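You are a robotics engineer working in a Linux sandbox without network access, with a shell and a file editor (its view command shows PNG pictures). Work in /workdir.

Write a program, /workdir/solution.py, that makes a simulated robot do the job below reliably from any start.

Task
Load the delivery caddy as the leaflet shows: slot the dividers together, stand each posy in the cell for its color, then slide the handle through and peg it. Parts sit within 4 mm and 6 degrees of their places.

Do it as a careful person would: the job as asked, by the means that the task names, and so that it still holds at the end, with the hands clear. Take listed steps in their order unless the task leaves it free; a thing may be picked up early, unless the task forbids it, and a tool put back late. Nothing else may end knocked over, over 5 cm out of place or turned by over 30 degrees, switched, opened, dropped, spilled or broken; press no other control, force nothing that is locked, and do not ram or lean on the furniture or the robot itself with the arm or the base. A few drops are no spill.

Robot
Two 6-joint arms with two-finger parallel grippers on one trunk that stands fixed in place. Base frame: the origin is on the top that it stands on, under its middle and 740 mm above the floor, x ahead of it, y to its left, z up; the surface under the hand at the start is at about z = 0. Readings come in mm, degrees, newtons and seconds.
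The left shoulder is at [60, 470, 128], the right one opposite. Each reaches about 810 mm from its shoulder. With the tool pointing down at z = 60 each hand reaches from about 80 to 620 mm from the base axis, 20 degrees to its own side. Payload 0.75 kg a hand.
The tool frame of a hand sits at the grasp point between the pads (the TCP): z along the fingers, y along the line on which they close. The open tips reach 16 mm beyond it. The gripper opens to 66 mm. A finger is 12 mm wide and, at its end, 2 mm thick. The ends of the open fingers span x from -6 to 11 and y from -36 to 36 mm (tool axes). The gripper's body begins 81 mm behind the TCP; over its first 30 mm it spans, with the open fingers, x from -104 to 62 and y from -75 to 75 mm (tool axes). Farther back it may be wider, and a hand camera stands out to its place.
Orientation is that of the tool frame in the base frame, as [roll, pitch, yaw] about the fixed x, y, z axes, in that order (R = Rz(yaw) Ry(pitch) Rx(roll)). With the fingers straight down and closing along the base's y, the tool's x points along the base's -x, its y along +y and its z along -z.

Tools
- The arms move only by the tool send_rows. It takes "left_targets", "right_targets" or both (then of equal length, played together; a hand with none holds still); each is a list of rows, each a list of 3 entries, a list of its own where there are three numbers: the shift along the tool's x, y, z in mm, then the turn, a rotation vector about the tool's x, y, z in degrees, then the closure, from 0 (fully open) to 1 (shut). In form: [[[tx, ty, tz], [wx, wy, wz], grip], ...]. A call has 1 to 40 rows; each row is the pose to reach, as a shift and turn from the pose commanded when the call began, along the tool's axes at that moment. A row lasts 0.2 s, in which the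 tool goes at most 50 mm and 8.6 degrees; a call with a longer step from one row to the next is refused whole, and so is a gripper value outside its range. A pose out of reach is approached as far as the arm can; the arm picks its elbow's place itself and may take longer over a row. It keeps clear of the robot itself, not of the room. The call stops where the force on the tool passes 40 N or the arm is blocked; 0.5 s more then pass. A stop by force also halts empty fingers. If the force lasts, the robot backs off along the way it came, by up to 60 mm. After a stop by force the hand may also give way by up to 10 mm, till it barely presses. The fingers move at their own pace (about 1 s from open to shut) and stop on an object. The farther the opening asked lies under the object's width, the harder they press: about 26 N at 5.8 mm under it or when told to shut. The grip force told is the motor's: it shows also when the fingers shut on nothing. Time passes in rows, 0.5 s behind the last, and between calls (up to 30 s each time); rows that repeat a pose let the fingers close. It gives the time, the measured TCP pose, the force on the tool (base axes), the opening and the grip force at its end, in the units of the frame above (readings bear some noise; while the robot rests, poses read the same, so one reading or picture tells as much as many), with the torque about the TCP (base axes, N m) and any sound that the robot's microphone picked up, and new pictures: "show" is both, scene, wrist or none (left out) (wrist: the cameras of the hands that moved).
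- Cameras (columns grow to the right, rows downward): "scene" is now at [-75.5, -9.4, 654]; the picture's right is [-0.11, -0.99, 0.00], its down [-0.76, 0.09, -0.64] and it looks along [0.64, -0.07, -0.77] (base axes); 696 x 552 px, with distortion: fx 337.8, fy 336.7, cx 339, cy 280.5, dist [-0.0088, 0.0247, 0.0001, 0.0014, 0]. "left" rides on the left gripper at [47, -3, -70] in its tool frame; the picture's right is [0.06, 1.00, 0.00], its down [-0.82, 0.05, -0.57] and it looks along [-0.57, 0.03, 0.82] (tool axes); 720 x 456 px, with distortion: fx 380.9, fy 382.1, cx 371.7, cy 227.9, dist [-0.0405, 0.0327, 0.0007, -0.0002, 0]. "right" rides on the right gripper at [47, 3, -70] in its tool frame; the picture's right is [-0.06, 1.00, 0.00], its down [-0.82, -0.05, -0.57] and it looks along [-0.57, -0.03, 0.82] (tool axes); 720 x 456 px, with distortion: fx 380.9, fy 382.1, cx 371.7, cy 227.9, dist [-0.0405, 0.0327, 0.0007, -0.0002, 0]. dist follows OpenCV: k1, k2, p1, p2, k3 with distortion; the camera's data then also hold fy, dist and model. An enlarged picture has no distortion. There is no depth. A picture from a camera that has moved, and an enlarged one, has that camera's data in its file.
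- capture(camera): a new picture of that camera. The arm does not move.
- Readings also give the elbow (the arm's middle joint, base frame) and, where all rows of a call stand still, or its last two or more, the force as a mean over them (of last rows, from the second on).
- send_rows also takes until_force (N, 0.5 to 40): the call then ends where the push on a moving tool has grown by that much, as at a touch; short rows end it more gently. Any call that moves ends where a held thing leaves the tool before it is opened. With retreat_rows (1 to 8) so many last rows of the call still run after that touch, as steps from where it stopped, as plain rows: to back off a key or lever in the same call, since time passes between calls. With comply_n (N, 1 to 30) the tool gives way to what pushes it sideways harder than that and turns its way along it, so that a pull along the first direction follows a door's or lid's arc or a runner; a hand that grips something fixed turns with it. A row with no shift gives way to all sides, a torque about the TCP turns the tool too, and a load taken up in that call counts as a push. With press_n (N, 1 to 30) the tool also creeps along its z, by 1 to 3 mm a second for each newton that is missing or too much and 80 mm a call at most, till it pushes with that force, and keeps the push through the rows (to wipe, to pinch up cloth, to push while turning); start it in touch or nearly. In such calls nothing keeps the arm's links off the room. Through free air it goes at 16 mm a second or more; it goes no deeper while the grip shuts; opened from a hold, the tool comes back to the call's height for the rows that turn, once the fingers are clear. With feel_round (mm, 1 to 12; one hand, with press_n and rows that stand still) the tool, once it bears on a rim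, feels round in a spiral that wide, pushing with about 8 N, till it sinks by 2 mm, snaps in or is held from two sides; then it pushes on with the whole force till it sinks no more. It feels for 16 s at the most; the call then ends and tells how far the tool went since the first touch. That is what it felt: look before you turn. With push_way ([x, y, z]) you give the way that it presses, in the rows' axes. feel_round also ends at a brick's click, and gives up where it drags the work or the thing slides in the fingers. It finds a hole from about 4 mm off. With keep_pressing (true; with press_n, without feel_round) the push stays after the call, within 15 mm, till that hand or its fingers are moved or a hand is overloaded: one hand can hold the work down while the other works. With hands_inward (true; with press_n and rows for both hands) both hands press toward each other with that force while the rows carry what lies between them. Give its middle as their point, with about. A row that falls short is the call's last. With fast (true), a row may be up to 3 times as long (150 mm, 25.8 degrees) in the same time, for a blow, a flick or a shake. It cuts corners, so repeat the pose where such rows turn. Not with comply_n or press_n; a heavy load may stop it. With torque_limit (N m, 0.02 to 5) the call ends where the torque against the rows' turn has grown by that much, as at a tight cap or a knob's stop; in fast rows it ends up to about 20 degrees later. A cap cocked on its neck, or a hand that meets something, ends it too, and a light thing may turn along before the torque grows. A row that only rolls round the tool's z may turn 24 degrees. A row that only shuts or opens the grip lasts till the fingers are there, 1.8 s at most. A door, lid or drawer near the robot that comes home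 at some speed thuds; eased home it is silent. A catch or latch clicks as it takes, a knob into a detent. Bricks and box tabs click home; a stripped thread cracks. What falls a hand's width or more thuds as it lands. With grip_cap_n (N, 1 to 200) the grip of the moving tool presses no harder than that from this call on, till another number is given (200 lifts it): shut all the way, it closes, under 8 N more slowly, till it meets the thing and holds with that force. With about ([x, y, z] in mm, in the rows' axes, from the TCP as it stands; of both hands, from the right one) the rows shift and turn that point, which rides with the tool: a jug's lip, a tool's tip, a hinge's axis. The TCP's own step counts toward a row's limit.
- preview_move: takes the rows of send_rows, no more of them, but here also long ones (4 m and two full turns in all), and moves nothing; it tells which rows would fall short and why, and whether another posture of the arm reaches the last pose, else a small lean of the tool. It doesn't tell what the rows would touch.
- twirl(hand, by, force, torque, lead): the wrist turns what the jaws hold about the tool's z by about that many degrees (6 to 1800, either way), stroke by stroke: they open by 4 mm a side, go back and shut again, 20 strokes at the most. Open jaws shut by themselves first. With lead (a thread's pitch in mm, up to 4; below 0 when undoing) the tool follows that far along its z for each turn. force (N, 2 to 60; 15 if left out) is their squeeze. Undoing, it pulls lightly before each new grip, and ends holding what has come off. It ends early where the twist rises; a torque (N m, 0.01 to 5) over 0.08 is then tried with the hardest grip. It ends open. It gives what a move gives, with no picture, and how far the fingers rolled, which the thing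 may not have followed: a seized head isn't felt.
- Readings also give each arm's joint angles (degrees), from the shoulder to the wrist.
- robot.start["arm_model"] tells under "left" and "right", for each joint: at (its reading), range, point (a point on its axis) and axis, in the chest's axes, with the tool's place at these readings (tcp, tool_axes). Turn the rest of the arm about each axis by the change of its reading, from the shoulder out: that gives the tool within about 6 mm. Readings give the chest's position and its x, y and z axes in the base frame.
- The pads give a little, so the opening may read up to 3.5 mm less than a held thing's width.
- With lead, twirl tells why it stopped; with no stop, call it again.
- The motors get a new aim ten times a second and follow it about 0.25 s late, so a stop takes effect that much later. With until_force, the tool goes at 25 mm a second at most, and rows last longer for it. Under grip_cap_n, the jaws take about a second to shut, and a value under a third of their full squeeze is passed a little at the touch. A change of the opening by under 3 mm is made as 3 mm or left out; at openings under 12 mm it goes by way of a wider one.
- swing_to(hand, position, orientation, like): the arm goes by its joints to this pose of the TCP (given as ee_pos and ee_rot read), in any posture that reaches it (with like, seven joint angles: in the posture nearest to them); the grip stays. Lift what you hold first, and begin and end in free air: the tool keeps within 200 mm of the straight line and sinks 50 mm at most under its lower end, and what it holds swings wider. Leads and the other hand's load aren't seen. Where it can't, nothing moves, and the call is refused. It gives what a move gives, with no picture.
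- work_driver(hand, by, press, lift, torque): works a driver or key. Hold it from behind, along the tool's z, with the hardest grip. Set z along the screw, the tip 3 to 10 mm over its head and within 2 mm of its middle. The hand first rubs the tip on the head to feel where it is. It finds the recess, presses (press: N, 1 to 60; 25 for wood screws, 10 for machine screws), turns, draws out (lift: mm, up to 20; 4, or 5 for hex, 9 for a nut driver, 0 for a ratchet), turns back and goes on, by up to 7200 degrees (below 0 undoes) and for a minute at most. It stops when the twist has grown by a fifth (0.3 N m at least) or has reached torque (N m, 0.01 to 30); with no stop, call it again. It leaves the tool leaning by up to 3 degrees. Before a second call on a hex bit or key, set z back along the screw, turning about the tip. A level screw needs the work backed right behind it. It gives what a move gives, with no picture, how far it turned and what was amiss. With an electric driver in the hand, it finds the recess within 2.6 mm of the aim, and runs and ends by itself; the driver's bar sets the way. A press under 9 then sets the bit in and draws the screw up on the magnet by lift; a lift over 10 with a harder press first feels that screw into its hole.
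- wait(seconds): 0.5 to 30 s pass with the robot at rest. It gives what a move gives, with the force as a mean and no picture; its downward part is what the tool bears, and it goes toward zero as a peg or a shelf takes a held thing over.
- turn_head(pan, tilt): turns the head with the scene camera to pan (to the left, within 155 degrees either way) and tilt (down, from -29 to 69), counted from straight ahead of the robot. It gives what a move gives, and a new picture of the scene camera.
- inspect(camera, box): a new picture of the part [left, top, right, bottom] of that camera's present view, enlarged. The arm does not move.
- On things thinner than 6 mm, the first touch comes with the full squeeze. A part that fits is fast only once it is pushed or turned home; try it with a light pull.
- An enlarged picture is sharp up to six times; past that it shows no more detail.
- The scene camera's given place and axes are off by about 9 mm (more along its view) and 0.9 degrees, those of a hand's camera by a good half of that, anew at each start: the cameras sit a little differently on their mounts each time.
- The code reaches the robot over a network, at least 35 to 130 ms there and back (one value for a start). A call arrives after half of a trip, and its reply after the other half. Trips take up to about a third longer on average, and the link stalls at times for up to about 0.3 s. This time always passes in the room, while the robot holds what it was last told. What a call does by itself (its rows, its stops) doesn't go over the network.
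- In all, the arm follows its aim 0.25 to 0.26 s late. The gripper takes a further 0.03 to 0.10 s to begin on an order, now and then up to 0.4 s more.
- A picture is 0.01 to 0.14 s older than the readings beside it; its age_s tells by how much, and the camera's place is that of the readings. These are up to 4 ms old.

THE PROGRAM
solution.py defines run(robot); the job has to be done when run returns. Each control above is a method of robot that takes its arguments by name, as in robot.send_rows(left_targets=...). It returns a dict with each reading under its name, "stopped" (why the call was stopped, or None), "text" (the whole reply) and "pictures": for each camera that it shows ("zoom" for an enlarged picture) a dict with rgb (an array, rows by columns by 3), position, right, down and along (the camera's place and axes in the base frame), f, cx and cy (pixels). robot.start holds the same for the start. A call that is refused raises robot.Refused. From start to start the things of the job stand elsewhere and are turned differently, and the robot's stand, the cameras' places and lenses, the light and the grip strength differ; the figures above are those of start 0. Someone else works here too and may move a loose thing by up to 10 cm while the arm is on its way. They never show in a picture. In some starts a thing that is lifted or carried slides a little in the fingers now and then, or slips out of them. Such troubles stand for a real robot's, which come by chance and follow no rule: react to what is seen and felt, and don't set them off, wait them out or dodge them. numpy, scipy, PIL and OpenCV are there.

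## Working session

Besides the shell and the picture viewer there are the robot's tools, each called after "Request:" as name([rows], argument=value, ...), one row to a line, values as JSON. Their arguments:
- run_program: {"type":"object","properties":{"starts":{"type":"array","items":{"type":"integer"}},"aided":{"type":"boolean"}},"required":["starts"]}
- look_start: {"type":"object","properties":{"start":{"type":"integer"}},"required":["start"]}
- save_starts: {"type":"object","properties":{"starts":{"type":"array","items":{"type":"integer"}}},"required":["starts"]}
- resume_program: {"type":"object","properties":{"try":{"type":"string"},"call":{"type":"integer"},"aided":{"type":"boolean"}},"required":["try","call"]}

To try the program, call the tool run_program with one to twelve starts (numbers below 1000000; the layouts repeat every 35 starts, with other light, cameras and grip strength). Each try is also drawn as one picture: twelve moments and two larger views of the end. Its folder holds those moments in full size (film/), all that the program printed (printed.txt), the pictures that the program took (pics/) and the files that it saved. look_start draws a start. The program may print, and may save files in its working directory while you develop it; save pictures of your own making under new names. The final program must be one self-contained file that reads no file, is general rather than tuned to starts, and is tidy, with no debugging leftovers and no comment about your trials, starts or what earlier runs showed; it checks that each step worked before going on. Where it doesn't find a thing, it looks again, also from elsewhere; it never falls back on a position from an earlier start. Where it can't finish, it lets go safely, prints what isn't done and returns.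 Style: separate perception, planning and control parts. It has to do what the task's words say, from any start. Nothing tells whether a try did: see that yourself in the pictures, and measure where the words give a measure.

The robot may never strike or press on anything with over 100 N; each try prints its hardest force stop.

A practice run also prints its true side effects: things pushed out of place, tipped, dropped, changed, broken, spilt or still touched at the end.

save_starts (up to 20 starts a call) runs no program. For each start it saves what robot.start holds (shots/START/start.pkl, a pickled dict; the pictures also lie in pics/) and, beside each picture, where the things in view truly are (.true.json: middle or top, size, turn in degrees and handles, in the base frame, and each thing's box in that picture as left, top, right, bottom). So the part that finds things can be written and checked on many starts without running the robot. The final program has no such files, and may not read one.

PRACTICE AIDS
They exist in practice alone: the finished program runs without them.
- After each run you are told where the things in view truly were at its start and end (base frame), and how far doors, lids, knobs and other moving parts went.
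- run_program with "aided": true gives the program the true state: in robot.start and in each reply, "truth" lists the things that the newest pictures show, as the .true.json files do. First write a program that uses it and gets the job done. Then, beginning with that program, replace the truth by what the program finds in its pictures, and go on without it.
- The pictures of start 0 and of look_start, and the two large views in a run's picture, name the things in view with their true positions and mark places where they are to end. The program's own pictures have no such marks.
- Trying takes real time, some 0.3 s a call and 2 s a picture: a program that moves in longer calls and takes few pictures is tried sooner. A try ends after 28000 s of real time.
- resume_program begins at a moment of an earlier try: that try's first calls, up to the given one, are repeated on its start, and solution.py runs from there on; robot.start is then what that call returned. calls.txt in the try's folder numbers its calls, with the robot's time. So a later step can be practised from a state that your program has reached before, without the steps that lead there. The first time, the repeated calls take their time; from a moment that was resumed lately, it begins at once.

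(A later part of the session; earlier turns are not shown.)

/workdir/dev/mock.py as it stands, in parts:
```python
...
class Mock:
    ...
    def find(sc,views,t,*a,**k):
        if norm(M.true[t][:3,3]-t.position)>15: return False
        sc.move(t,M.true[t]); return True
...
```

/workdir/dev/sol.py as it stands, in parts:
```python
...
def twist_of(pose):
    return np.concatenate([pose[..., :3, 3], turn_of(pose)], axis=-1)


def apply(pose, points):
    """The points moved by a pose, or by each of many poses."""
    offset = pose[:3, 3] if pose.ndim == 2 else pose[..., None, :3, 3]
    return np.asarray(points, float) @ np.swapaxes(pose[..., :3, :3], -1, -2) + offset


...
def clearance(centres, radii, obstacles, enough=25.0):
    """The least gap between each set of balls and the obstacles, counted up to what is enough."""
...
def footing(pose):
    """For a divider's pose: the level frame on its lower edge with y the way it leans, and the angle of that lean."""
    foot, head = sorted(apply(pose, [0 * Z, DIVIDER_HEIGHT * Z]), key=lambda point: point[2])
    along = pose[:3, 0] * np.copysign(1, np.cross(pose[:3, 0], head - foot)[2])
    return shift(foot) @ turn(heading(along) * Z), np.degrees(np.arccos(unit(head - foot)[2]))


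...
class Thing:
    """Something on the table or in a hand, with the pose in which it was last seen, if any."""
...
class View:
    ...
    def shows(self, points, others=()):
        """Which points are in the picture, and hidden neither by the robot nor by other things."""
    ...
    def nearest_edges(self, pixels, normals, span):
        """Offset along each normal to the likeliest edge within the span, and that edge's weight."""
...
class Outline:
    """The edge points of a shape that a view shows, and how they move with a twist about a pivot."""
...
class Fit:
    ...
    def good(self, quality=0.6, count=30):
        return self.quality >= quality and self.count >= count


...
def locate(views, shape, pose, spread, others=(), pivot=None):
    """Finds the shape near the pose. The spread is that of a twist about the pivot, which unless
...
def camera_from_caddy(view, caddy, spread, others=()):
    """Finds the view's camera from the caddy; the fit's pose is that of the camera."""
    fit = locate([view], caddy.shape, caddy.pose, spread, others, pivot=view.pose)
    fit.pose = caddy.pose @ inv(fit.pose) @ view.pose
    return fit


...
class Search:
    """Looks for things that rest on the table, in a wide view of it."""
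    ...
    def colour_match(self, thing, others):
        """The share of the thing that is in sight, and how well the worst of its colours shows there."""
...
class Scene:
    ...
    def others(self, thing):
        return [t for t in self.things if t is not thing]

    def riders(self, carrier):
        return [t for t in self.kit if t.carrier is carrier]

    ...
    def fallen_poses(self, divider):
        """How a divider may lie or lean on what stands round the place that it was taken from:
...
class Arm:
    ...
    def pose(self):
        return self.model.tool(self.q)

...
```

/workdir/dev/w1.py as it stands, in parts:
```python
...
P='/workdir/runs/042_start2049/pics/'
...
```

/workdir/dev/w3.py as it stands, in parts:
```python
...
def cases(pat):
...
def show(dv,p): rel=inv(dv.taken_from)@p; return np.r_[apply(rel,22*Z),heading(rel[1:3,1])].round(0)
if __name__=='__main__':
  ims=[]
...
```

View /workdir/dev/a.png

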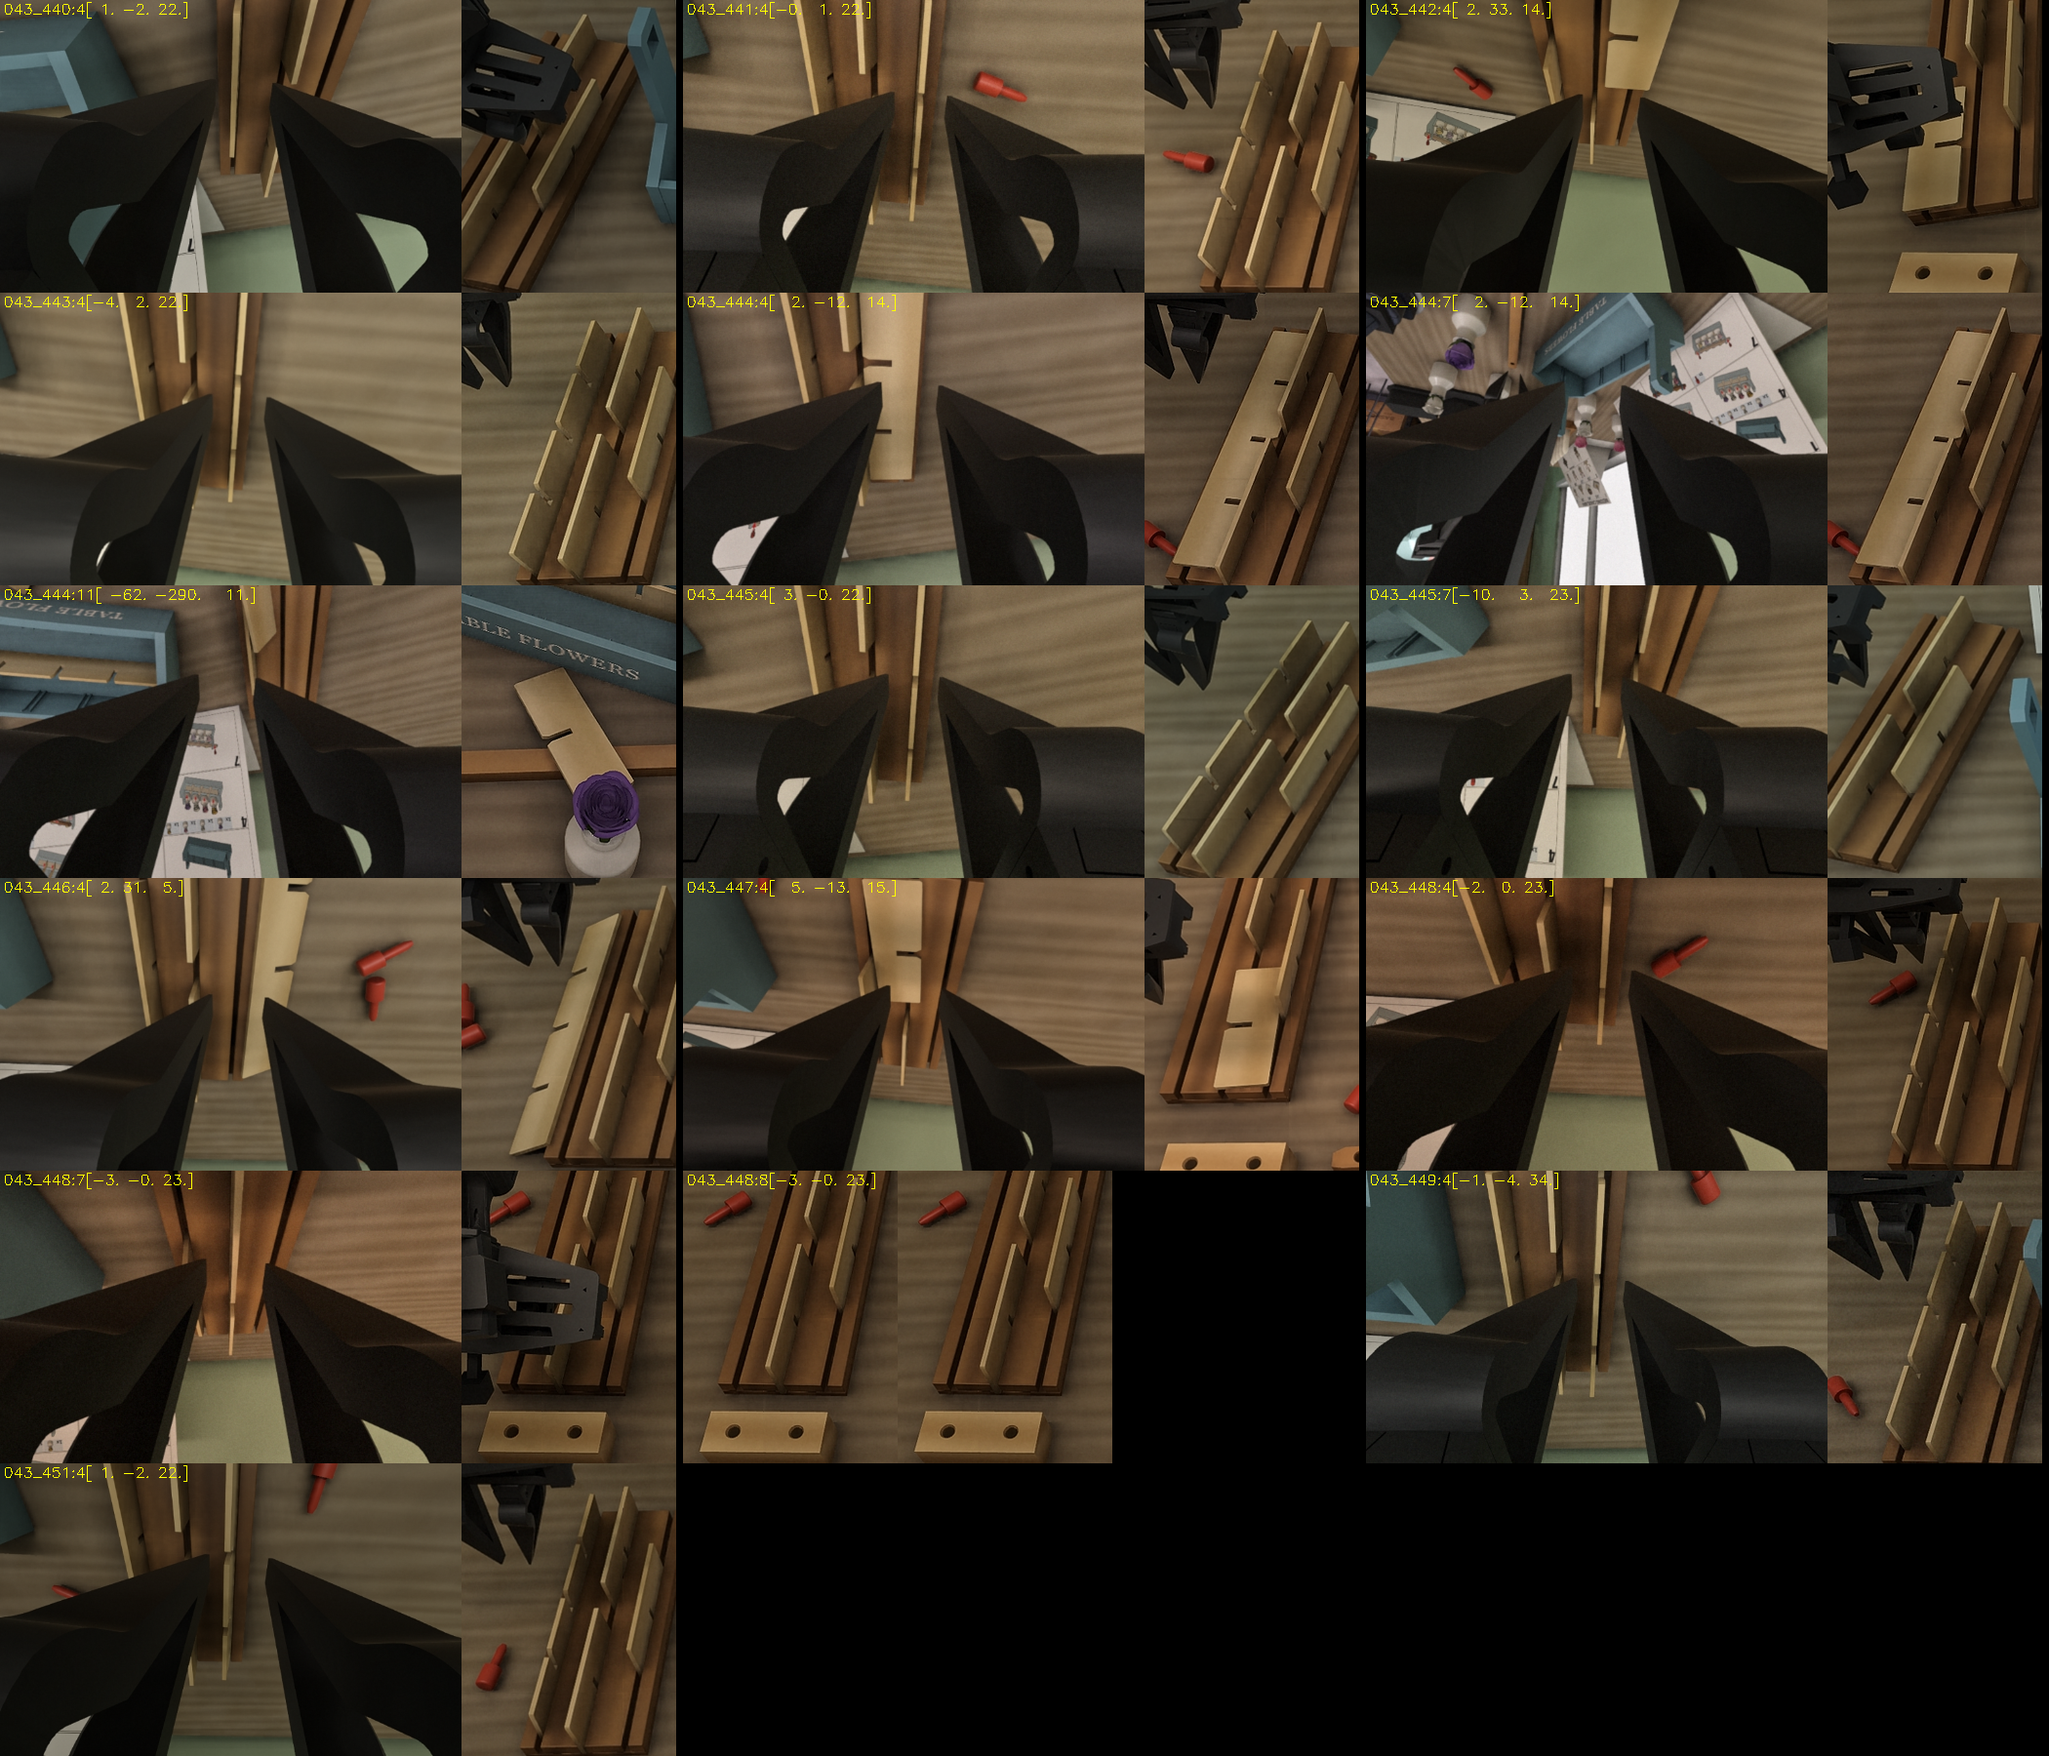

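```bash
cd /workdir/dev; cat w1.py; cat trace.py | cut -c1-260; sed -n 1,206p src/h_control.py
```

```text
from data import *
import solution as S
P='/workdir/runs/042_start2049/pics/'
class R:
    Refused=RuntimeError
    start=pickle.load(open(f'/workdir/shots/{2049%35}/start.pkl','rb')); queue=[]
    def inspect(**k): return dict(pictures=dict(zoom=pic(P+f'{R.queue.pop(0):03d}_zoom.png')))
R.start['pictures']['scene']=pic(P+'006_scene.png')
job=Job(R); sc=job.scene
for a in job.arms:
    r=job.rig.readings; C=a.model.parked; r[a.hand+'_ee_pos']=C[:3,3]; r[a.hand+'_ee_rot']=Rotation.from_matrix(C[:3,:3]).as_euler('xyz',degrees=True); r[a.hand+'_joint angles']=np.insert(a.model.solve(C),2,0)
R.queue=list(range(7,14)); sc.survey()
d=next(t for t in sc.kit if t.kind=='long divider'); d.taken_from,d.carrier,d.pose=d.pose,None,None
R.queue=list(range(164,170)); v=job.rig.panorama(); sc.forget(sc.caddy)
_l=S.locate; L=[]
def loc(views,shape,pose,*a):
    f=_l(views,shape,pose,*a)
    if shape is d.shape: L.append((f,pose))
    return f
S.locate=loc
t0=time.time(); sc.update([v]); print(time.time()-t0,len(L)); se=Search(v)
rows=[]
for f,p in L:
    rel=inv(d.taken_from)@f.pose; m=se.colour_match(Thing(d.kind,f.pose),sc.others(d))
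    rows.append((f.merit+.3*m[1],f.merit,m[1],f.share,f.count,*apply(rel,22*Z),heading(rel[1:3,1])))
print(np.array(sorted(rows,reverse=True)[:12]))
overlay([v],d.shape,d.pose,sc.others(d),'x'); im=cv2.imread('o001_x.jpg'); c=v.project(d.position).astype(int); cv2.imwrite('a.png',cv2.resize(im[c[1]-170:c[1]+170,c[0]-170:c[0]+170],None,fx=2.5,fy=2.5))
print(job.planner.pick_price(d)); t0=time.time(); pr,m=job.planner.next_move(d,ways_in(STEPS[0],None)); print(pr,type(m),m.arm.hand,time.time()-t0)
print(apply(inv(d.taken_from)@d.pose@np.array([m.grip,*m.sweep]),[(PAD_X,0,16)])[:,0]); print(inv(d.taken_from)@d.pose@m.upright)
LOG=[]; TRUTHS=[]
def wrap(cls,name,before=None,after=None):
    f=getattr(cls,name)
    def g(self,*a,**k):
        b=before(self,*a,**k) if before else None
        r=f(self,*a,**k)
        if after: after(self,r,b,*a,**k)
        return r
    setattr(cls,name,g)
TR={'t':None,'calls':0,'pics':0}
def _call(self,r,b,name,**k):
    TR['calls']+=1; TR['pics']+=len(r.get('pictures') or {})
    if r.get('truth'): TR['t']=r['truth']; TRUTHS.append((TR['calls'],r.get('time_s'),r['truth'],[self.readings[h+'_ee_pos'] for h in HANDS]))
    if r.get('stopped') or 'out of reach' in r.get('text',''): print('   TEXT',r['text'][:400].replace('\n',' | '))
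    if r.get('stopped') or r.get('sound') or 'sound' in r.get('text','') : print('   !! call',TR['calls'],name,r.get('stopped'),'|',[l for l in r['text'].split('\n') if 'sound' in l or 'heard' in l])
wrap(Rig,'call',after=_call)
def true_of(thing): return ''
_find=Scene.find
FITS=[]; _locate=locate
def locate(*a,**k): FITS.append(_locate(*a,**k)); return FITS[-1]
def find(self,views,thing,spread,pivot=None,*a,**k):
    t0=time.time(); P=thing.pose
    FITS.clear()
    if not _find(self,views,thing,spread,pivot,*a,**k):
        if k.get('tries')!=[(1,0)]: print('   NOT FOUND',thing,[(round(float(f.quality),2),f.count) for f in FITS],'call',TR['calls'],'o',overlay(views,thing.shape,P,self.others(thing),'lost'),true_of(thing))
        return False
    f=next(f for f in FITS if f.pose is thing.pose)
    if thing.kind=='caddy': TR['cq']=min(TR.get('cq',(1,0)),(round(float(f.quality),2),f.count))
    pv=shift(P[:3,3]) if pivot is None else pivot; d=twist_of(inv(pv)@f.pose@inv(P)@pv)
    if thing.kind!='caddy' or norm(d)>1:
        print(f'   find {thing} q{f.quality:.2f} n{f.count} d',d.round(1),true_of(Thing(thing.kind,f.pose)),'o',overlay(views,thing.shape,f.pose,self.others(thing),thing.kind[:4]))
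    return True
Scene.find=find
def _plan(self,r,t0,thing,ways,*a):
    m=r[1]; print(f'  plan {thing} {thing.position.round(0)} {r[0]:.1f}',type(m).__name__,m and m.arm.hand,f'lean {angle_between(m.grip[:3,2],-Z):.0f} at {m.grip[0,3]:.0f}' if isinstance(m,Pick) else '',f'({time.time()-t0:.1f}s) call',TR['calls'])
wrap(Planner,'next_move',lambda *a:time.time(),_plan)
wrap(Arm,'set_opening',after=lambda s,r,b,o,**k:o==0 and say(s,'   grip'))
def _fb(self,path,*a,**k): return self.q,self.load.copy(),self.wander.copy()
wrap(Arm,'follow',_fb,lambda s,r,b,path,rest=0,learn=True:LOG.append((s.hand,*b,np.array(path),s.q,learn,str(s.held))))
def note(self,r,b,arm,stage,way):
    r=self.rig.readings; h=arm.hand
    print('   stage',twist_of(inv(self.scene.caddy.pose@stage.pose)@arm.held.pose).round(1),'F',r[h+'_wrist_force'],'o',r[h+'_opening'])
wrap(Job,'advance',after=note)
wrap(Arm,'wiggle',lambda s,p,w,r:print('   WIGGLE',s.held,r,'lag',round((p-s.pose)[:3,3]@w,1),'call',TR['calls']))
wrap(Job,'place',lambda s,st:print('==',st.name,'t',s.rig.readings['time_s'],'real',round(time.time()-TR['t0']),'call',TR['calls']))
wrap(Job,'recover',lambda s,thoroughly:print('   RECOVER',thoroughly,'call',TR['calls']))
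wrap(Scene,'check_seat',after=lambda s,r,b,v,t,st:print('   seat',st.name,r,(inv(st.seat)@t.seat)[:3,3].round(1),'mid',(apply(inv(st.seat)@t.seat,(t.shape.low+t.shape.high)/2)-(t.shape.low+t.shape.high)/2).round(1),'tilt',round(angle_between(t.seat[:3,2],Z),1)
wrap(Calibration,'add',after=lambda s,r,b,*a:len(s.sightings)==7 and print('calib',s.model.errors.round(1),norm(s.misfits(),axis=1).round(1)))
def _upd(s,r,b,searches):
    for view in [x.view for x in searches]: TR['u']=TR.get('u',0)+1; TR['u']<40 and save_view(view,'pano.pkl' if TR['u']==1 else f"view{TR['u']}.pkl",truth=TR['t'])
    print('   update',TR['u'],'lost',[str(t) for t in s.kit if t.pose is None],'moved',[(str(t),t.position.round(0).tolist()) for t,p in zip(s.kit,b) if TR['u']>1 and t.pose is not None and (p is None or norm(p[:3,3]-t.position)>6)])
wrap(Scene,'seek',lambda s,*a,**k:[t.pose for t in s.kit],_upd)
def _state(s,*a):
    d=dict(kit=[(t.pose,t.seat,t.carrier and s.scene.kit.index(t.carrier)) for t in s.scene.kit],placed={k:s.scene.kit.index(t) for k,t in s.placed.items()},mount=s.rig.scene_mount,
      arms=[dict(errors=a.model.errors,cam=a.model.nominal_camera,held=a.held and s.scene.kit.index(a.held),**{k:getattr(a,k) for k in 'command closure load wander hold in_step'.split()}) for a in s.arms])
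    STATES[TR['calls']]=d; pickle.dump((STATES,s.scene.clutter.field.astype(np.float16)),open('states.pkl','wb'))
STATES={}
_init=Job.__init__
def init(s,robot): _init(s,robot); TR['job']=s
Job.__init__=init
wrap(Planner,'next_move',lambda *a:TR.get('live') and _state(TR['job']))
wrap(Job,'recover',lambda s,thoroughly:_state(s))
def restore(job,folder,call):
    S,field=pickle.load(open(f'/workdir/runs/{folder}/states.pkl','rb')); d=S[call]; sc=job.scene
    for t,(p,s,c) in zip(sc.kit,d['kit']): t.pose,t.seat,t.carrier=p,s,None if c is None else sc.kit[c]
    job.placed={k:sc.kit[i] for k,i in d['placed'].items()}; job.rig.scene_mount=d['mount']; sc.clutter.field=field.astype(float); sc.surveyed=True
    for a,e in zip(job.arms,d['arms']):
        e=dict(e); a.model.nominal_camera=e.pop('cam'); a.model.set_errors(e.pop('errors')); h=e.pop('held'); a.held=None if h is None else sc.kit[h]; a.__dict__.update(e)
_run=run
def run(robot):
    out=sys.stdout; sys.stdout=open('out.txt','w',buffering=1); TR['t0']=time.time(); TR['live']=1
    try: _run(robot)
    except Exception: traceback.print_exc(file=sys.stdout)
    pickle.dump(LOG,open('log.pkl','wb')); pickle.dump(TRUTHS,open('truths.pkl','wb')); print('done',TR['calls'],TR['pics'],round(time.time()-TR['t0']),TR.get('cq'))
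    sys.stdout=out; L=open('out.txt').read().split('\n'); print(sum('Setback:' in l for l in L),'setbacks;',L[-3][:100],L[-2])
def truth_things(tr):
    cols=iter(FRONT_ROW+BACK_ROW)
    T=[Thing(KIND[t['name']],truth_pose(t),next(cols) if t['name']=='table posy' else None) for t in tr]
    return T+[Thing('rack',T[1].pose@shift(0,-36,-6))]


# ======================================================================================
# Control
# ======================================================================================
class Stopped(Setback):
    """The robot ended a call early."""


class Arm:
    """Drives one arm along joint paths, allowing for the friction and the sag of its joints."""

    ROW_SHIFT, ROW_TURN, ROWS = 49.0, 8.5, 40
    BEARING = 20.0              # a force, in newtons, that is more than the joints' friction

    def __init__(self, rig, hand):
        self.rig, self.hand = rig, hand
        self.command = self.read_pose()
        self.model = ArmModel(hand, inv(self.command) @ told_pose(rig.robot.start["pictures"][hand]))
        self.closure = 0.0
        self.load = np.zeros(6)         # lasting part of the command's offset, per joint
        self.wander = np.zeros(6)       # passing part
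        self.held, self.hold = None, None   # the thing in the fingers and its pose in the tool's frame
        self.standoff = 0.0             # how far the hand backs away from that thing
        self.stops = []                 # joint readings at which the arm did not get on
        self.in_step = False            # whether self.command is known to be the robot's own

    def read_pose(self):
        pose = shift(self.rig.readings[self.hand + "_ee_pos"])
        pose[:3, :3] = Rotation.from_euler("xyz", self.rig.readings[self.hand + "_ee_rot"], degrees=True).as_matrix()
        return pose

    @property
    def q(self):
        coarse = np.delete(self.rig.readings[self.hand + "_joint angles"], 2)
        fine = self.model.solve(self.read_pose())
        return 0.7 * fine + 0.3 * coarse if np.all(np.abs(fine - coarse) < 1) else coarse

    @property
    def pose(self):
        return self.model.tool(self.q)

    @property
    def opening(self):
        return self.rig.readings[self.hand + "_opening"]

    def parts(self):
        return self.model.parts(self.q, self.opening)

    def send(self, commands, **options):
        """Plays commanded poses as rows, dividing steps that are too long for one."""
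        poses = []
        for before, after in zip([self.command] + list(commands), commands):
            step = twist_of(inv(before) @ after)
            n = int(max(norm(step[:3]) / self.ROW_SHIFT, norm(step[3:]) / self.ROW_TURN)) + 1
            poses += list(between(before, after, np.arange(1, n + 1) / n))
        for first in range(0, len(poses), self.ROWS):
            part = np.array(poses[first:first + self.ROWS])
            rows = [[t[:3].tolist(), t[3:].tolist(), self.closure] for t in twist_of(inv(self.command) @ part).round(4)]
            reply = self.rig.call("send_rows", **{self.hand + "_targets": rows}, **options)
            self.command = part[-1]
            stopped = reply["stopped"] or ("out of reach" if "out of reach" in reply["text"] else None)
            if stopped:
                self.rig.call("wait", seconds=0.6)      # fingers that have lost their thing take that long to shut
                self.command, self.in_step = self.model.chain(self.q + self.model.friction(self.q)[0])[2], False
            if self.held and self.opening < 1.2:
                thing, self.held = self.held, None
                thing.pose = None
                raise Stopped(f"the {thing} slipped out of the {self.hand} hand")
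            if stopped:
                self.stops.append(self.q)
                raise Stopped(f"the {self.hand} arm stopped: {stopped}")

    def resynchronise(self):
        """Gives the arm an absolute command where it is; only in free air."""
        self.command = self.model.chain(self.q + self.model.friction(self.q)[0])[2]
        self.rig.call("swing_to", hand=self.hand, position=self.command[:3, 3].tolist(),
                      orientation=Rotation.from_matrix(self.command[:3, :3]).as_euler("xyz", degrees=True).tolist(),
                      like=list(self.rig.readings[self.hand + "_joint angles"]))
        self.in_step = True

    def follow(self, path, rest=0, learn=True):
        """Moves through joint readings, one a row. Each joint is commanded at the edge of its
        friction band on the side that it goes to; what is left over at the end is learnt."""
        start, path = self.q, np.atleast_2d(path)
        if np.isnan(path).any():
            raise Setback(f"a pose is out of the {self.hand} arm's reach")
        way = np.clip(np.diff(np.vstack([start, path]), axis=0) / 0.04, -1, 1)
        middle, half = self.model.friction(path)
        wander = np.outer(0.88 ** np.arange(1, len(path) + 1), self.wander)
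        commands = list(self.model.chain(path + middle + way * half + self.load + wander)[2])
        self.wander = wander[-1]
        self.send(commands + commands[-1:] * rest)
        if learn:
            short = np.clip(path[-1] - self.q, -1.5, 1.5)
            self.wander = self.wander + 0.7 * short
            self.load = np.clip(self.load + 0.08 * short, -0.6, 0.6)

    def travel(self, legs):
        """Goes along the legs of a route, easing into and out of each; slowly where the arm is stretched out."""
        rows = []
        for leg in legs:
            tools = self.model.tool(leg)
            steps = twist_of(inv(tools[:-1]) @ tools[1:])
            pace = np.maximum(norm(steps[:, :3], axis=1) / 38, norm(steps[:, 3:], axis=1) / 7.5) * (1.3 if self.held else 1)
            pace *= np.interp(leg[1:, 2], (35, 50), (2.5, 1))
            done = np.r_[0, np.cumsum(pace + 1e-9)]
            speed = np.convolve(np.ones(int(done[-1]) + 1), (0.25, 0.4, 0.25, 0.08, 0.02))
            rows += list(np.array([np.interp(np.cumsum(speed) / speed.sum() * done[-1], done, q) for q in leg.T]).T)
        self.follow(rows)

    def glide(self, pose, step=12.0, spin=5.0, rest=0, learn=True):
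        """Moves the tool straight to the pose; slowly near the shoulder, where the arm is stiff."""
        gap = twist_of(inv(self.pose) @ pose)
        step = min(step, max(2.5, (norm(pose[:2, 3] - self.model.shoulder[:2]) / 85) ** 2))
        n = int(max(norm(gap[:3]) / step, norm(gap[3:]) / spin)) + 1
        self.follow(self.model.joints(between(self.pose, pose, np.arange(1, n + 1) / n)), rest, learn)

    def settle(self, pose, tolerance, points, tries):
        """Corrects till the points of the tool's frame are within the tolerance of where the pose
        has them, or till the hand bears on something."""
        for _ in range(tries):
            off = np.abs(apply(self.pose, points) - apply(pose, points)).max()
            if off <= tolerance and norm(turn_of(inv(self.pose) @ pose)) < 1.2:
                return
            self.glide(pose)
            if norm(self.rig.readings[self.hand + "_wrist_force"]) > self.BEARING:
                return

    def wiggle(self, pose, way, radius):
        """Circles round the pose, across the way, so that what the hand pushes can find its opening."""
        across = np.linalg.svd([way])[2][1:]
        angles, radii = np.arange(17) * np.pi / 4, radius * np.interp(np.arange(17), (0, 5, 14, 16), (0.4, 1, 1, 0))
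        offsets = radii[:, None] * np.c_[np.cos(angles), np.sin(angles)] @ across
        self.follow(self.model.joints(np.array([shift(offset) @ pose for offset in offsets])), learn=False)

    def rest(self):
        self.send([self.command])

    def open_on_the_way(self, opening):
        self.closure = float(np.clip(1 - opening / FULL_OPENING, 0, 1))

    def set_opening(self, opening, **options):
        self.open_on_the_way(opening)
        self.send([self.command] * 2, **options)


class Rig:
    """The robot: its latest readings, its arms and its cameras."""

    def __init__(self, robot):
        self.robot, self.readings = robot, robot.start
        self.arms = {hand: Arm(self, hand) for hand in HANDS}
        self.scene_mount = np.eye(4)
        self.lenses = {name: View(p, told_pose(p)) for name, p in robot.start["pictures"].items()}

    def call(self, name, **arguments):
        try:
            reply = getattr(self.robot, name)(**arguments)
        except self.robot.Refused as refusal:
            raise Setback(f"the robot refused: {refusal}") from refusal
        if "left_ee_pos" in reply:
            self.readings = reply
            for arm in self.arms.values():
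                if arm.held:
                    arm.held.pose = arm.pose @ arm.hold
        return reply

    def held(self):
        return [arm.held for arm in self.arms.values() if arm.held]

    def other(self, arm):
        return next(a for a in self.arms.values() if a is not arm)

    def place_view(self, camera, view):
        """Gives the view its true pose and marks what the robot hides in it."""
        if camera == "scene":
            view.pose = view.told @ self.scene_mount
        else:
            model = self.arms[camera].model
            view.pose = model.tool(model.joints_of_picture(view.told)) @ model.camera
        return view

    def fixtures(self):
        return [Thing("pole", np.eye(4), shape=CAMERA_POLE)] + [arm.model.foot() for arm in self.arms.values()]

    def mask_robot(self, view):
        parts = self.fixtures()
        for arm in self.arms.values():
            for part in arm.parts():
                near = norm(part.position - view.eye) < 120
                if part.kind == "finger" and arm.held and not near:
                    view.fingers.append(part)
                elif part.kind != "hand" or not near:
                    parts.append(part)
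        for part in parts:
            distance = max(norm(part.position - view.eye), 60)
            for piece in part.shape.pieces:
                view.cover(apply(part.pose, piece), (1.5 if distance < 150 else 3) * view.focal[0] / distance, view.blind)
        return view

    def lens(self, camera, q=None):
        """A view that tells where the camera sees things now, or would with its arm at these joints."""
        lens, arm = self.lenses[camera], self.arms.get(camera)
        lens.pose = arm.model.tool(arm.q if q is None else q) @ arm.model.camera if arm else lens.told @ self.scene_mount
        return lens
```

```bash
cd /workdir/dev; sed -i 's/^import solution as S/import soldbg as S/' w1.py mock.py; cat > w5.py <<'E'
from w3 import *
from multiprocessing import Pool
def work(c):
    name,sc,dv,views,true=c; rack=sc.kit[1]; r0=rack.pose
    ok=sc.find(views[-1:],rack,(2.5,2.5,0.3,0.1,0.1,0.8)); info=[ok,twist_of(inv(r0)@rack.pose).round(1)]
    use=views[-1:]
    for v in views[:-1]:
        f=camera_from_caddy(v,rack,(1,1,1,.3,.3,.3),sc.others(rack)); info.append((round(f.quality,2),f.count,twist_of(inv(v.pose)@f.pose).round(1)))
        if f.good(0.6,40): v.pose=f.pose
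        use=use+[v]
    ses=[Search(v) for v in use]; out=[]
    known=[]
    for v in use:
        for t in [rack]+sc.riders(rack):
            o=Outline(v,t.shape,t.pose,t.pose,sc.others(t))
            if len(o.pixels):
                gap,st=v.nearest_edges(o.pixels,o.normals,3); known.append((v,o.points,(st>0)&(abs(gap)<2),2.5 if t is rack else 1))
    for k,p in enumerate([rack.pose@inv(r0)@dv.taken_from]+[p for p in sc.fallen_poses(dv) if p[2,2]>-0.6]):
        f=locate(use,dv.shape,p,(5,2.5,1,2.5,0.7,1.5),sc.things,footing(p)[0]); t=Thing(dv.kind,f.pose); b=dv.shape.balls
        hon=hoff=0
        for v,pts,on,w in known:
            h=~v.shows(pts,[t]); hon+=w*(h&on).sum(); hoff+=w*(h&~on).sum()
        out.append(dict(k=k,s=show(dv,f.pose),merit=f.merit,q=f.quality,n=f.count,share=f.share,cm=[s.colour_match(t,sc.things) for s in ses],hon=hon,hoff=hoff,gap=clearance(apply(f.pose,b[:,:3]),b[:,3],sc.things)))
    return name,str(dv),apply(inv(dv.taken_from),true),out,info
def report(R,key):
    for name,k,true,out,info in R:
        print(name,k,true.round(0),len(out),*info)
        for r in [out[0]]+sorted(out[1:],key=key)[:3]: print(f"     {r['s']} {r['merit']:.2f} n{r['n']} c{r['cm'][0][1]:.1f} hid {r['hon']:.0f}/{r['hoff']:.0f} gap {r['gap']:.1f}")
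if __name__=='__main__':
    cv2.setNumThreads(0)
    with Pool(2) as P: R=P.map(work,list(cases(sys.argv[1])),1)
    pickle.dump(R,open('w5.pkl','wb')); report(R,lambda r:-r['merit'])
E
time OMP_NUM_THREADS=1 OPENBLAS_NUM_THREADS=1 python3 w5.py '043_*'
```

```text
043_440:4 short divider [ 1. -2. 22.] 86 True [-0.   1.5  0.3  0.2 -0.1 -0.2] (np.float64(0.78), 267, array([ 1.3, -1.6,  1.3,  0.4,  0.1,  0. ])) (np.float64(0.78), 162, array([ 0. ,  0. , -0. , -0.1,  0. , -0. ]))
     [ 2. -1. 19.  4.] 0.90 n413 c0.5 hid 288/112 gap -2.9
     [ 3.  0. 19.  6.] 0.91 n421 c0.5 hid 290/112 gap -2.9
     [ 2. -1. 27. 14.] 0.71 n410 c0.7 hid 308/110 gap -1.9
     [-6. -6. 26. -8.] 0.67 n308 c0.9 hid 383/113 gap -6.2
043_441:4 long divider [-0.  1. 22.] 106 True [ 0.3 -0.4  0.  -0.  -0.   0. ] (np.float64(0.71), 148, array([-0.9, -0.6,  0.5,  0.2, -0.4,  0.2])) (np.float64(0.87), 160, array([-0.1,  0. ,  0. , -0. , -0.1, -0. ]))
     [-1.  1. 22. -1.] 0.74 n636 c0.8 hid 368/160 gap -2.4
     [ 3.  5. 18. -2.] 0.85 n736 c0.6 hid 70/88 gap -4.9
     [  1. -27.  26.  27.] 0.80 n328 c0.0 hid 394/52 gap -5.8
     [-4.  0. 22. -4.] 0.76 n645 c0.7 hid 380/160 gap -2.1
043_442:4 short divider [ 2. 33. 14.] 76 True [ 0.   2.1  0.1  0.  -0.  -0.6] (np.float64(0.62), 177, array([ 0.2, -0.3,  0.1,  0.1,  0. ,  0.1])) (np.float64(0.77), 298, array([ 0. ,  0. ,  0. , -0.1,  0. , -0. ]))
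     [-6.  3. 20. -1.] 0.61 n261 c0.1 hid 472/70 gap -2.9
     [  3.  33.  13. -90.] 0.89 n414 c0.8 hid 115/338 gap -0.1
     [  3.  33.  13. -90.] 0.88 n419 c0.8 hid 115/338 gap -0.0
     [  3.  33.  13. -90.] 0.87 n420 c0.8 hid 115/338 gap -0.0
043_443:4 long divider [-4.  2. 22.] 93 True [ 0.5 -0.6  0.2 -0.1 -0.   0.2] (np.float64(0.85), 245, array([-0.9, -0.3,  0.5,  0. , -0.2, -0. ])) (np.float64(0.88), 217, array([-0. , -0.1, -0. ,  0.1, -0. , -0.1]))
     [-6.  1. 19. -1.] 0.77 n644 c0.9 hid 470/88 gap -2.8
     [-6. -0. 24. -6.] 0.75 n651 c0.9 hid 585/102 gap -1.2
     [-13. -33.  31. -15.] 0.71 n471 c0.0 hid 529/89 gap -3.0
     [-2. 15.  4. 59.] 0.70 n529 c0.9 hid 582/18 gap -0.2
043_444:4 long divider [  2. -12.  14.] 90 True [ 0.1 -0.1  0.1  0.  -0.  -0. ] (np.float64(0.29), 48, array([ 0.4,  0.6, -0.1, -0.3,  0.1,  0. ])) (np.float64(0.8), 122, array([ 0. ,  0. ,  0. , -0. ,  0.1, -0. ]))
     [ 2.  8. 22. -5.] 0.28 n250 c0.3 hid 222/12 gap -3.5
     [  2. -10.  13.  89.] 0.87 n390 c0.6 hid 215/452 gap -0.6
     [  2. -11.  13.  89.] 0.86 n393 c0.6 hid 215/452 gap -0.4
     [  2. -11.  13.  89.] 0.86 n393 c0.6 hid 215/452 gap -0.3
043_444:7 long divider [  2. -12.  14.] 90 True [ 0.  -0.1  0.1  0.  -0.  -0. ] (0.0, 0, array([ 0.,  0.,  0.,  0., -0.,  0.])) (np.float64(0.73), 35, array([ 0. ,  0.9, -0.5, -0.7, -0. , -0.1]))
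     [-6. -3. 22.  2.] 0.38 n160 c0.6 hid 202/188 gap -1.7
     [  3. -10.  11.  90.] 0.92 n193 c0.5 hid 192/192 gap -2.3
     [  2. -10.  12.  90.] 0.91 n194 c0.4 hid 192/192 gap -1.5
     [  2. -10.  13.  90.] 0.90 n195 c0.4 hid 192/192 gap -0.7
043_444:11 short divider [ -62. -290.   11.] 86 True [ 0.8  3.4  0.1  0.  -0.   0.3] (np.float64(0.58), 128, array([-0.1, -0.2,  0.1,  0. , -0.1, -0. ])) (np.float64(0.85), 126, array([ 0. ,  0. , -0. , -0.1,  0. ,  0. ]))
     [-4. -2. 21.  4.] 0.49 n151 c0.0 hid 280/20 gap -2.1
     [ 11. -26.  29.  34.] 0.92 n385 c0.6 hid 72/42 gap -1.3
     [-6. 28. 25. 28.] 0.80 n234 c0.0 hid 172/15 gap 0.3
     [  1. -54.  15.  22.] 0.73 n257 c0.0 hid 328/75 gap -3.5
043_445:4 long divider [ 3. -0. 22.] 101 True [ 0.1 -0.3  0.   0.   0.  -0.1] (np.float64(0.83), 204, array([-0.2, -0.1, -0.2,  0.1, -0.1,  0. ])) (np.float64(0.83), 209, array([ 0., -0., -0.,  0.,  0.,  0.]))
     [ 3. -1. 22. -1.] 0.91 n839 c0.9 hid 655/138 gap -0.6
     [ 3. -0. 22.  1.] 0.89 n823 c0.8 hid 558/110 gap -0.6
     [ 6.  4. 18.  0.] 0.86 n795 c0.8 hid 358/110 gap -5.0
     [ 3. -4. 23. -8.] 0.82 n755 c0.9 hid 658/138 gap -4.7
043_445:7 short divider [-10.   3.  23.] 73 True [ 0.5 -1.8  0.4  0.2 -0.1  1.6] (np.float64(0.7), 179, array([ 0. , -0.4,  0.5,  0. ,  0.1, -0.1])) (np.float64(0.83), 251, array([ 0. ,  0. , -0. , -0. ,  0. , -0.1]))
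     [-8.  4. 22. -5.] 0.87 n417 c0.8 hid 88/194 gap -1.5
     [-3. 84.  6. 50.] 0.73 n298 c0.0 hid 280/28 gap -5.5
     [  9. -23.  13.  32.] 0.69 n372 c0.0 hid 280/12 gap -1.8
     [-9. 25. 48. 89.] 0.65 n390 c0.3 hid 684/84 gap 3.7
043_446:4 long divider [ 2. 31.  5.] 87 True [ 0.4  1.1  0.1  0.  -0.   0.1] (np.float64(0.94), 206, array([ 0. ,  0.1, -0.5,  0.1,  0. , -0.1])) (np.float64(0.8), 218, array([-0. ,  0.1,  0.1, -0.1, -0. , -0. ]))
     [-0. -1. 18.  2.] 0.55 n497 c0.0 hid 758/0 gap -4.9
     [   0.   31.    5. -118.] 0.88 n757 c0.6 hid 230/0 gap 1.6
     [   1.   31.    5. -118.] 0.85 n734 c0.6 hid 230/0 gap 1.7
     [  -0.   30.    3. -108.] 0.76 n461 c0.6 hid 0/0 gap -4.3
043_447:4 short divider [  5. -13.  15.] 81 True [ 0.1  1.1  0.7  0.3 -0.  -0.1] (np.float64(0.57), 198, array([-0.3, -0.5,  0.5, -0. , -0. , -0.1])) (np.float64(0.82), 245, array([-0.1,  0. , -0. , -0.1, -0.1,  0.1]))
     [ 7. -1. 23.  1.] 0.34 n171 c0.5 hid 257/292 gap -2.2
     [  5. -12.  14.  89.] 0.92 n469 c0.7 hid 202/410 gap -0.6
     [  5. -12.  14.  89.] 0.91 n464 c0.7 hid 202/410 gap -0.6
     [  5. -12.  14. -90.] 0.83 n415 c0.7 hid 194/410 gap -0.4
043_448:4 long divider [-2.  0. 23.] 108 True [ 0.7 -0.   0.  -0.  -0.   0.1] (np.float64(0.89), 161, array([-1. , -0.1,  0. ,  0. , -0.1, -0.2])) (np.float64(0.89), 210, array([-0.1,  0. ,  0.1, -0. , -0.1,  0. ]))
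     [-3. -1. 24. -1.] 0.82 n649 c0.5 hid 732/38 gap -0.1
     [-2. -1. 24.  1.] 0.82 n650 c0.5 hid 652/25 gap -0.2
     [ 2.  4. 17.  2.] 0.77 n592 c0.5 hid 368/10 gap -4.0
     [ 6. -9. 12. 90.] 0.71 n277 c0.5 hid 832/62 gap -2.4
043_448:7 short divider [-3. -0. 23.] 85 True [ 0.4  2.5  0.1  0.  -0.  -0.3] (np.float64(0.61), 178, array([-1.4, -0.4,  0.2,  0. ,  0.1, -0.4])) (np.float64(0.72), 232, array([-0.1,  0. ,  0.1, -0.1, -0.1, -0. ]))
     [-2. -0. 22.  3.] 0.92 n385 c0.7 hid 207/218 gap -1.8
     [-2. -0. 23.  3.] 0.89 n378 c0.7 hid 210/218 gap -1.6
     [  1. -54.  16.  19.] 0.70 n289 c0.0 hid 348/15 gap -3.0
     [ -4. -19.  29. -39.] 0.68 n341 c0.1 hid 390/118 gap -0.9
043_448:8 short divider [-3. -0. 23.] 75 True [0.2 0.1 0.  0.  0.  0. ]
     [-2. -0. 22.  0.] 0.89 n189 c0.3 hid 88/52 gap -3.1
     [  5. -55.  16.  15.] 0.93 n258 c0.0 hid 295/0 gap -2.2
     [-8. 27. 31. 24.] 0.92 n213 c0.0 hid 230/0 gap -0.5
     [  1. -54.  16.  19.] 0.92 n182 c0.0 hid 215/5 gap -2.6
043_449:4 long divider [-1. -4. 34.] 86 True [-0.1 -0.3  0.  -0.   0.  -0.6] (np.float64(0.69), 149, array([-0.5, -0.2,  0.3,  0. , -0.3,  0.1])) (np.float64(0.83), 185, array([-0.1,  0.1,  0. , -0. , -0.1,  0.1]))
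     [-0. -4. 21.  3.] 0.65 n584 c0.9 hid 408/210 gap -2.7
     [ 2. -4. 29. -6.] 0.74 n729 c0.7 hid 612/212 gap -2.6
     [  1.  -9.  16. 103.] 0.73 n461 c0.5 hid 730/222 gap -1.8
     [  3. -22.  27.  38.] 0.71 n515 c0.2 hid 330/32 gap -3.0
043_451:4 long divider [ 1. -2. 22.] 98 True [ 0.2 -0.2  0.  -0.  -0.   0. ] (np.float64(0.91), 214, array([-0.7, -0.3,  0.4,  0.1, -0.2, -0. ])) (np.float64(0.84), 208, array([-0.,  0.,  0., -0., -0., -0.]))
     [ 3. -2. 19.  2.] 0.82 n700 c0.5 hid 605/100 gap -4.6
     [ 4. -1. 19.  6.] 0.85 n719 c0.5 hid 665/102 gap -4.3
     [ -2. -19.  20. 117.] 0.78 n655 c0.5 hid 914/141 gap -4.0
     [ -6. -27.  26.  28.] 0.75 n320 c0.0 hid 390/27 gap -5.3
real	2m14.351s
user	4m16.924s
sys	0m1.858s
```

```bash
cd /workdir/runs; grep -vE "stage|calib|true \[" 043_start444/out.txt | cut -c1-170 | head -70; echo; grep -vE "stage|calib|true \[" 043_start446/out.txt | cut -c1-170 | head -24
```

```text
   update 1 lost [] moved []
== the long divider t 129.6 real 167 call 59
  plan long divider [369. 301.   7.] 0.5 Pick left lean 0 at -18 (0.1s) call 59
   find long divider q0.93 n511 d [ 0.4  0.4 -0.9 -0.1  0.   0. ]  o 1
   find long divider q0.98 n221 d [-0.4  0.1  0.1 -0.  -0.  -0. ]  o 2
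   grip 137.9 left [349.7 305.1  46.6] F [0.6, -0.2, 5.1] o 3.0 28.4  
!! INJECT drop long divider [ 2.9 -9.3  4.6]
Setback: the long divider slipped out of the left hand.
   RECOVER False call 69
   update 4 lost [] moved [('long divider', [185.0, -60.0, -0.0])]
   FALLEN long divider [-138. -345.   21.] yaw 99 lean 1
== the long divider t 146.0 real 230 call 79
  plan long divider [185. -60.  -0.] 0.7 Pick right lean 0 at -18 (0.9s) call 79
   NOT FOUND long divider [(0.41, 251), (0.39, 203)] call 83 o 3 
Setback: the long divider is not where it was expected.
   RECOVER True call 83
   update 7 lost [] moved [('long divider', [373.0, 313.0, 18.0])]
   FALLEN long divider [ 2. 26. 17.] yaw 0 lean 90
   update 8 lost [] moved []
   FALLEN long divider [ 2. 27. 17.] yaw 0 lean 90
== the long divider t 184.6 real 312 call 100
  plan long divider [373. 313.  18.] 20.9 Pick left lean 90 at 44 (0.6s) call 100
   find long divider q0.90 n327 d [-0.5 -0.7  1.3 -0.   0.   0.1]  o 4
   find long divider q0.88 n149 d [-0.1 -0.1  0.2 -0.   0.   0.1]  o 5
   grip 204.9 left [415.8 284.4  34.8] F [-4.1, 1.8, -0.2] o 46.7 28.5  
  plan long divider [373. 312.  69.] 14.1 HandOver left  (1.0s) call 110
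   find long divider q0.68 n502 d [-0.9  1.4 -0.2 -0.3  0.3 -0.2]  o 6
   find long divider q0.62 n449 d [ 0.4  0.2 -0.6  0.1 -0.1  0.1]  o 7
   grip 223.7 right [222.6 -35.8 281.3] F [-2.8, -5.6, 0.3] o 3.0 28.3  
  plan long divider [241.   0. 261.] 0.2 Insert right  (0.0s) call 123
   find long divider q0.87 n822 d [-0.3 -0.4  0.5  0.2 -0.1  0.5]  o 8
   find long divider q0.86 n831 d [-0.2 -0.5  0.1 -0.1  0.1  0.3]  o 9
   find long divider q0.86 n777 d [-0.1  0.   0.5 -0.1  0.  -0.3]  o 10
   find long divider q0.83 n781 d [-0.6 -0.2  0.1 -0.1  0.  -0.1]  o 11
   seat the long divider True [ 0.4 -0.4 -0.4] mid [ 0.4 -0.4 -0.4] tilt 0.1
== the right short divider t 254.7 real 437 call 154
  plan short divider [290. 275.   7.] 0.9 Pick left lean 15 at -36 (0.1s) call 154
  plan short divider [439. 256.   7.] 1.0 Pick left lean 15 at -36 (0.1s) call 154
  plan short divider [360. 229.   7.] 1.0 Pick left lean 15 at -36 (0.1s) call 154
   find short divider q0.96 n258 d [ 1.6  1.6 -0.8  0.1 -0.   0.3]  o 12
   find short divider q0.98 n168 d [-0.1  0.   0.3  0.   0.  -0. ]  o 13
   grip 267.4 left [256.6 281.6  48.7] F [0.2, -0.8, 4.6] o 3.0 28.2  
!! INJECT drop short divider [  6.7 -26.9  -2.4]
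  plan short divider [285. 292.  29.] 0.5 Insert left  (0.0s) call 165
   TEXT time_s: 275.6 | left_ee_pos: [283.3, 233.1, 182.7] | left_ee_rot: [-178.0, 10.1, 165.2] | left_wrist_force: [-1.6, 0.7, -1.4] | left_moment: [-0.13, -0.08, 0.02] 
   !! call 166 send_rows stopped in row 7 (left hand): the held thing left the tool; the commanded pose is now the measured one | []
Setback: the short divider slipped out of the left hand.
   RECOVER False call 167
   update 11 lost [] moved [('peg', [271.0, 357.0, 8.0]), ('short divider', [299.0, 261.0, 17.0])]
   FALLEN short divider [-63. -25.  34.] yaw 7 lean 34
== the right short divider t 279.7 real 478 call 177
  plan short divider [299. 261.  17.] 5.4 Pick left lean 30 at -26 (0.1s) call 177
   find short divider q0.96 n179 d [-1.  -0.1  0.7  0.  -0.   0. ]  o 14
   find short divider q0.99 n143 d [ 0.1 -0.3  0.5  0.  -0.   0. ]  o 15
   grip 297.0 left [273.2 237.1  53. ] F [-1.8, 4.4, 1.1] o 3.0 27.8  
  plan short divider [299. 261.  67.] 0.2 Insert left  (0.0s) call 187
   find short divider q0.93 n221 d [-1.2 -0.2 -0.1 -0.3  0.4 -0.3]  o 16
   find short divider q0.89 n205 d [-0.1  0.2  0.3 -0.2 -0.   0.3]  o 17
   find short divider q0.98 n287 d [-2.   0.1  0.2  0.2 -0.  -0.2]  o 18
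   seat the right short divider True [-1.9 -0.6 -0.3] mid [-1.9 -0.7 -0.3] tilt 0.2
== the middle short divider t 318.0 real 521 call 209
  plan short divider [439. 256.   7.] 0.5 Pick left lean 15 at -24 (0.1s) call 209
  plan short divider [360. 229.   7.] 0.4 Pick left lean 15 at -28 (0.1s) call 209
   find short divider q0.84 n167 d [ 1.2 -1.1 -2.1 -0.2 -0.1  0.1]  o 19
   find short divider q0.97 n96 d [ 0.  -0.  -0.2 -0.1  0.  -0. ]  o 20
   grip 330.4 left [334.3 232.1  45. ] F [-0.7, -0.4, 6.5] o 3.0 27.9  
  plan short divider [362. 229.  54.] 0.1 Insert left  (0.0s) call 217
   find short divider q0.77 n252 d [  8.2   0.2   8.2  -0.  -22.5  -0.4]  o 21
  plan short divider [324.   4.  62.] 3.9 HandOver left  (0.3s) call 221
Setback: there is no clear route for the left arm.

   update 1 lost [] moved []
== the long divider t 128.5 real 167 call 59
  plan long divider [388. 336.   7.] 0.5 Pick left lean 0 at -18 (0.1s) call 59
   find long divider q0.92 n559 d [ 0.5  0.8 -1.1  0.1  0.   0. ]  o 1
   find long divider q0.95 n273 d [-1.1  0.1  0.3  0.  -0.  -0. ]  o 2
   grip 137.1 left [369.  337.2  47.2] F [0.3, -0.1, 4.9] o 3.1 24.9  
!! INJECT drop long divider [-2.6 -5.3 -0.3]
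Setback: the long divider slipped out of the left hand.
   RECOVER False call 69
   update 4 lost [] moved [('peg', [375.0, 464.0, 7.0]), ('peg', [414.0, 472.0, 8.0]), ('long divider', [388.0, 349.0, 23.0])]
   FALLEN long divider [-0. 68. 12.] yaw 0 lean 62
== the long divider t 145.4 real 224 call 79
  plan long divider [388. 349.  23.] inf NoneType None  (1.8s) call 79
Setback: no way was found to bring the long divider to its place.
   RECOVER True call 79
   update 7 lost [] moved []
   FALLEN long divider [-0. 68. 12.] yaw 0 lean 62
   update 8 lost [] moved []
   FALLEN long divider [-0. 67. 10.] yaw 0 lean 62
== the long divider t 171.3 real 280 call 96
  plan long divider [388. 349.  23.] inf NoneType None  (0.9s) call 96
Setback: no way was found to bring the long divider to its place.
   RECOVER False call 96
   update 11 lost [] moved []
```

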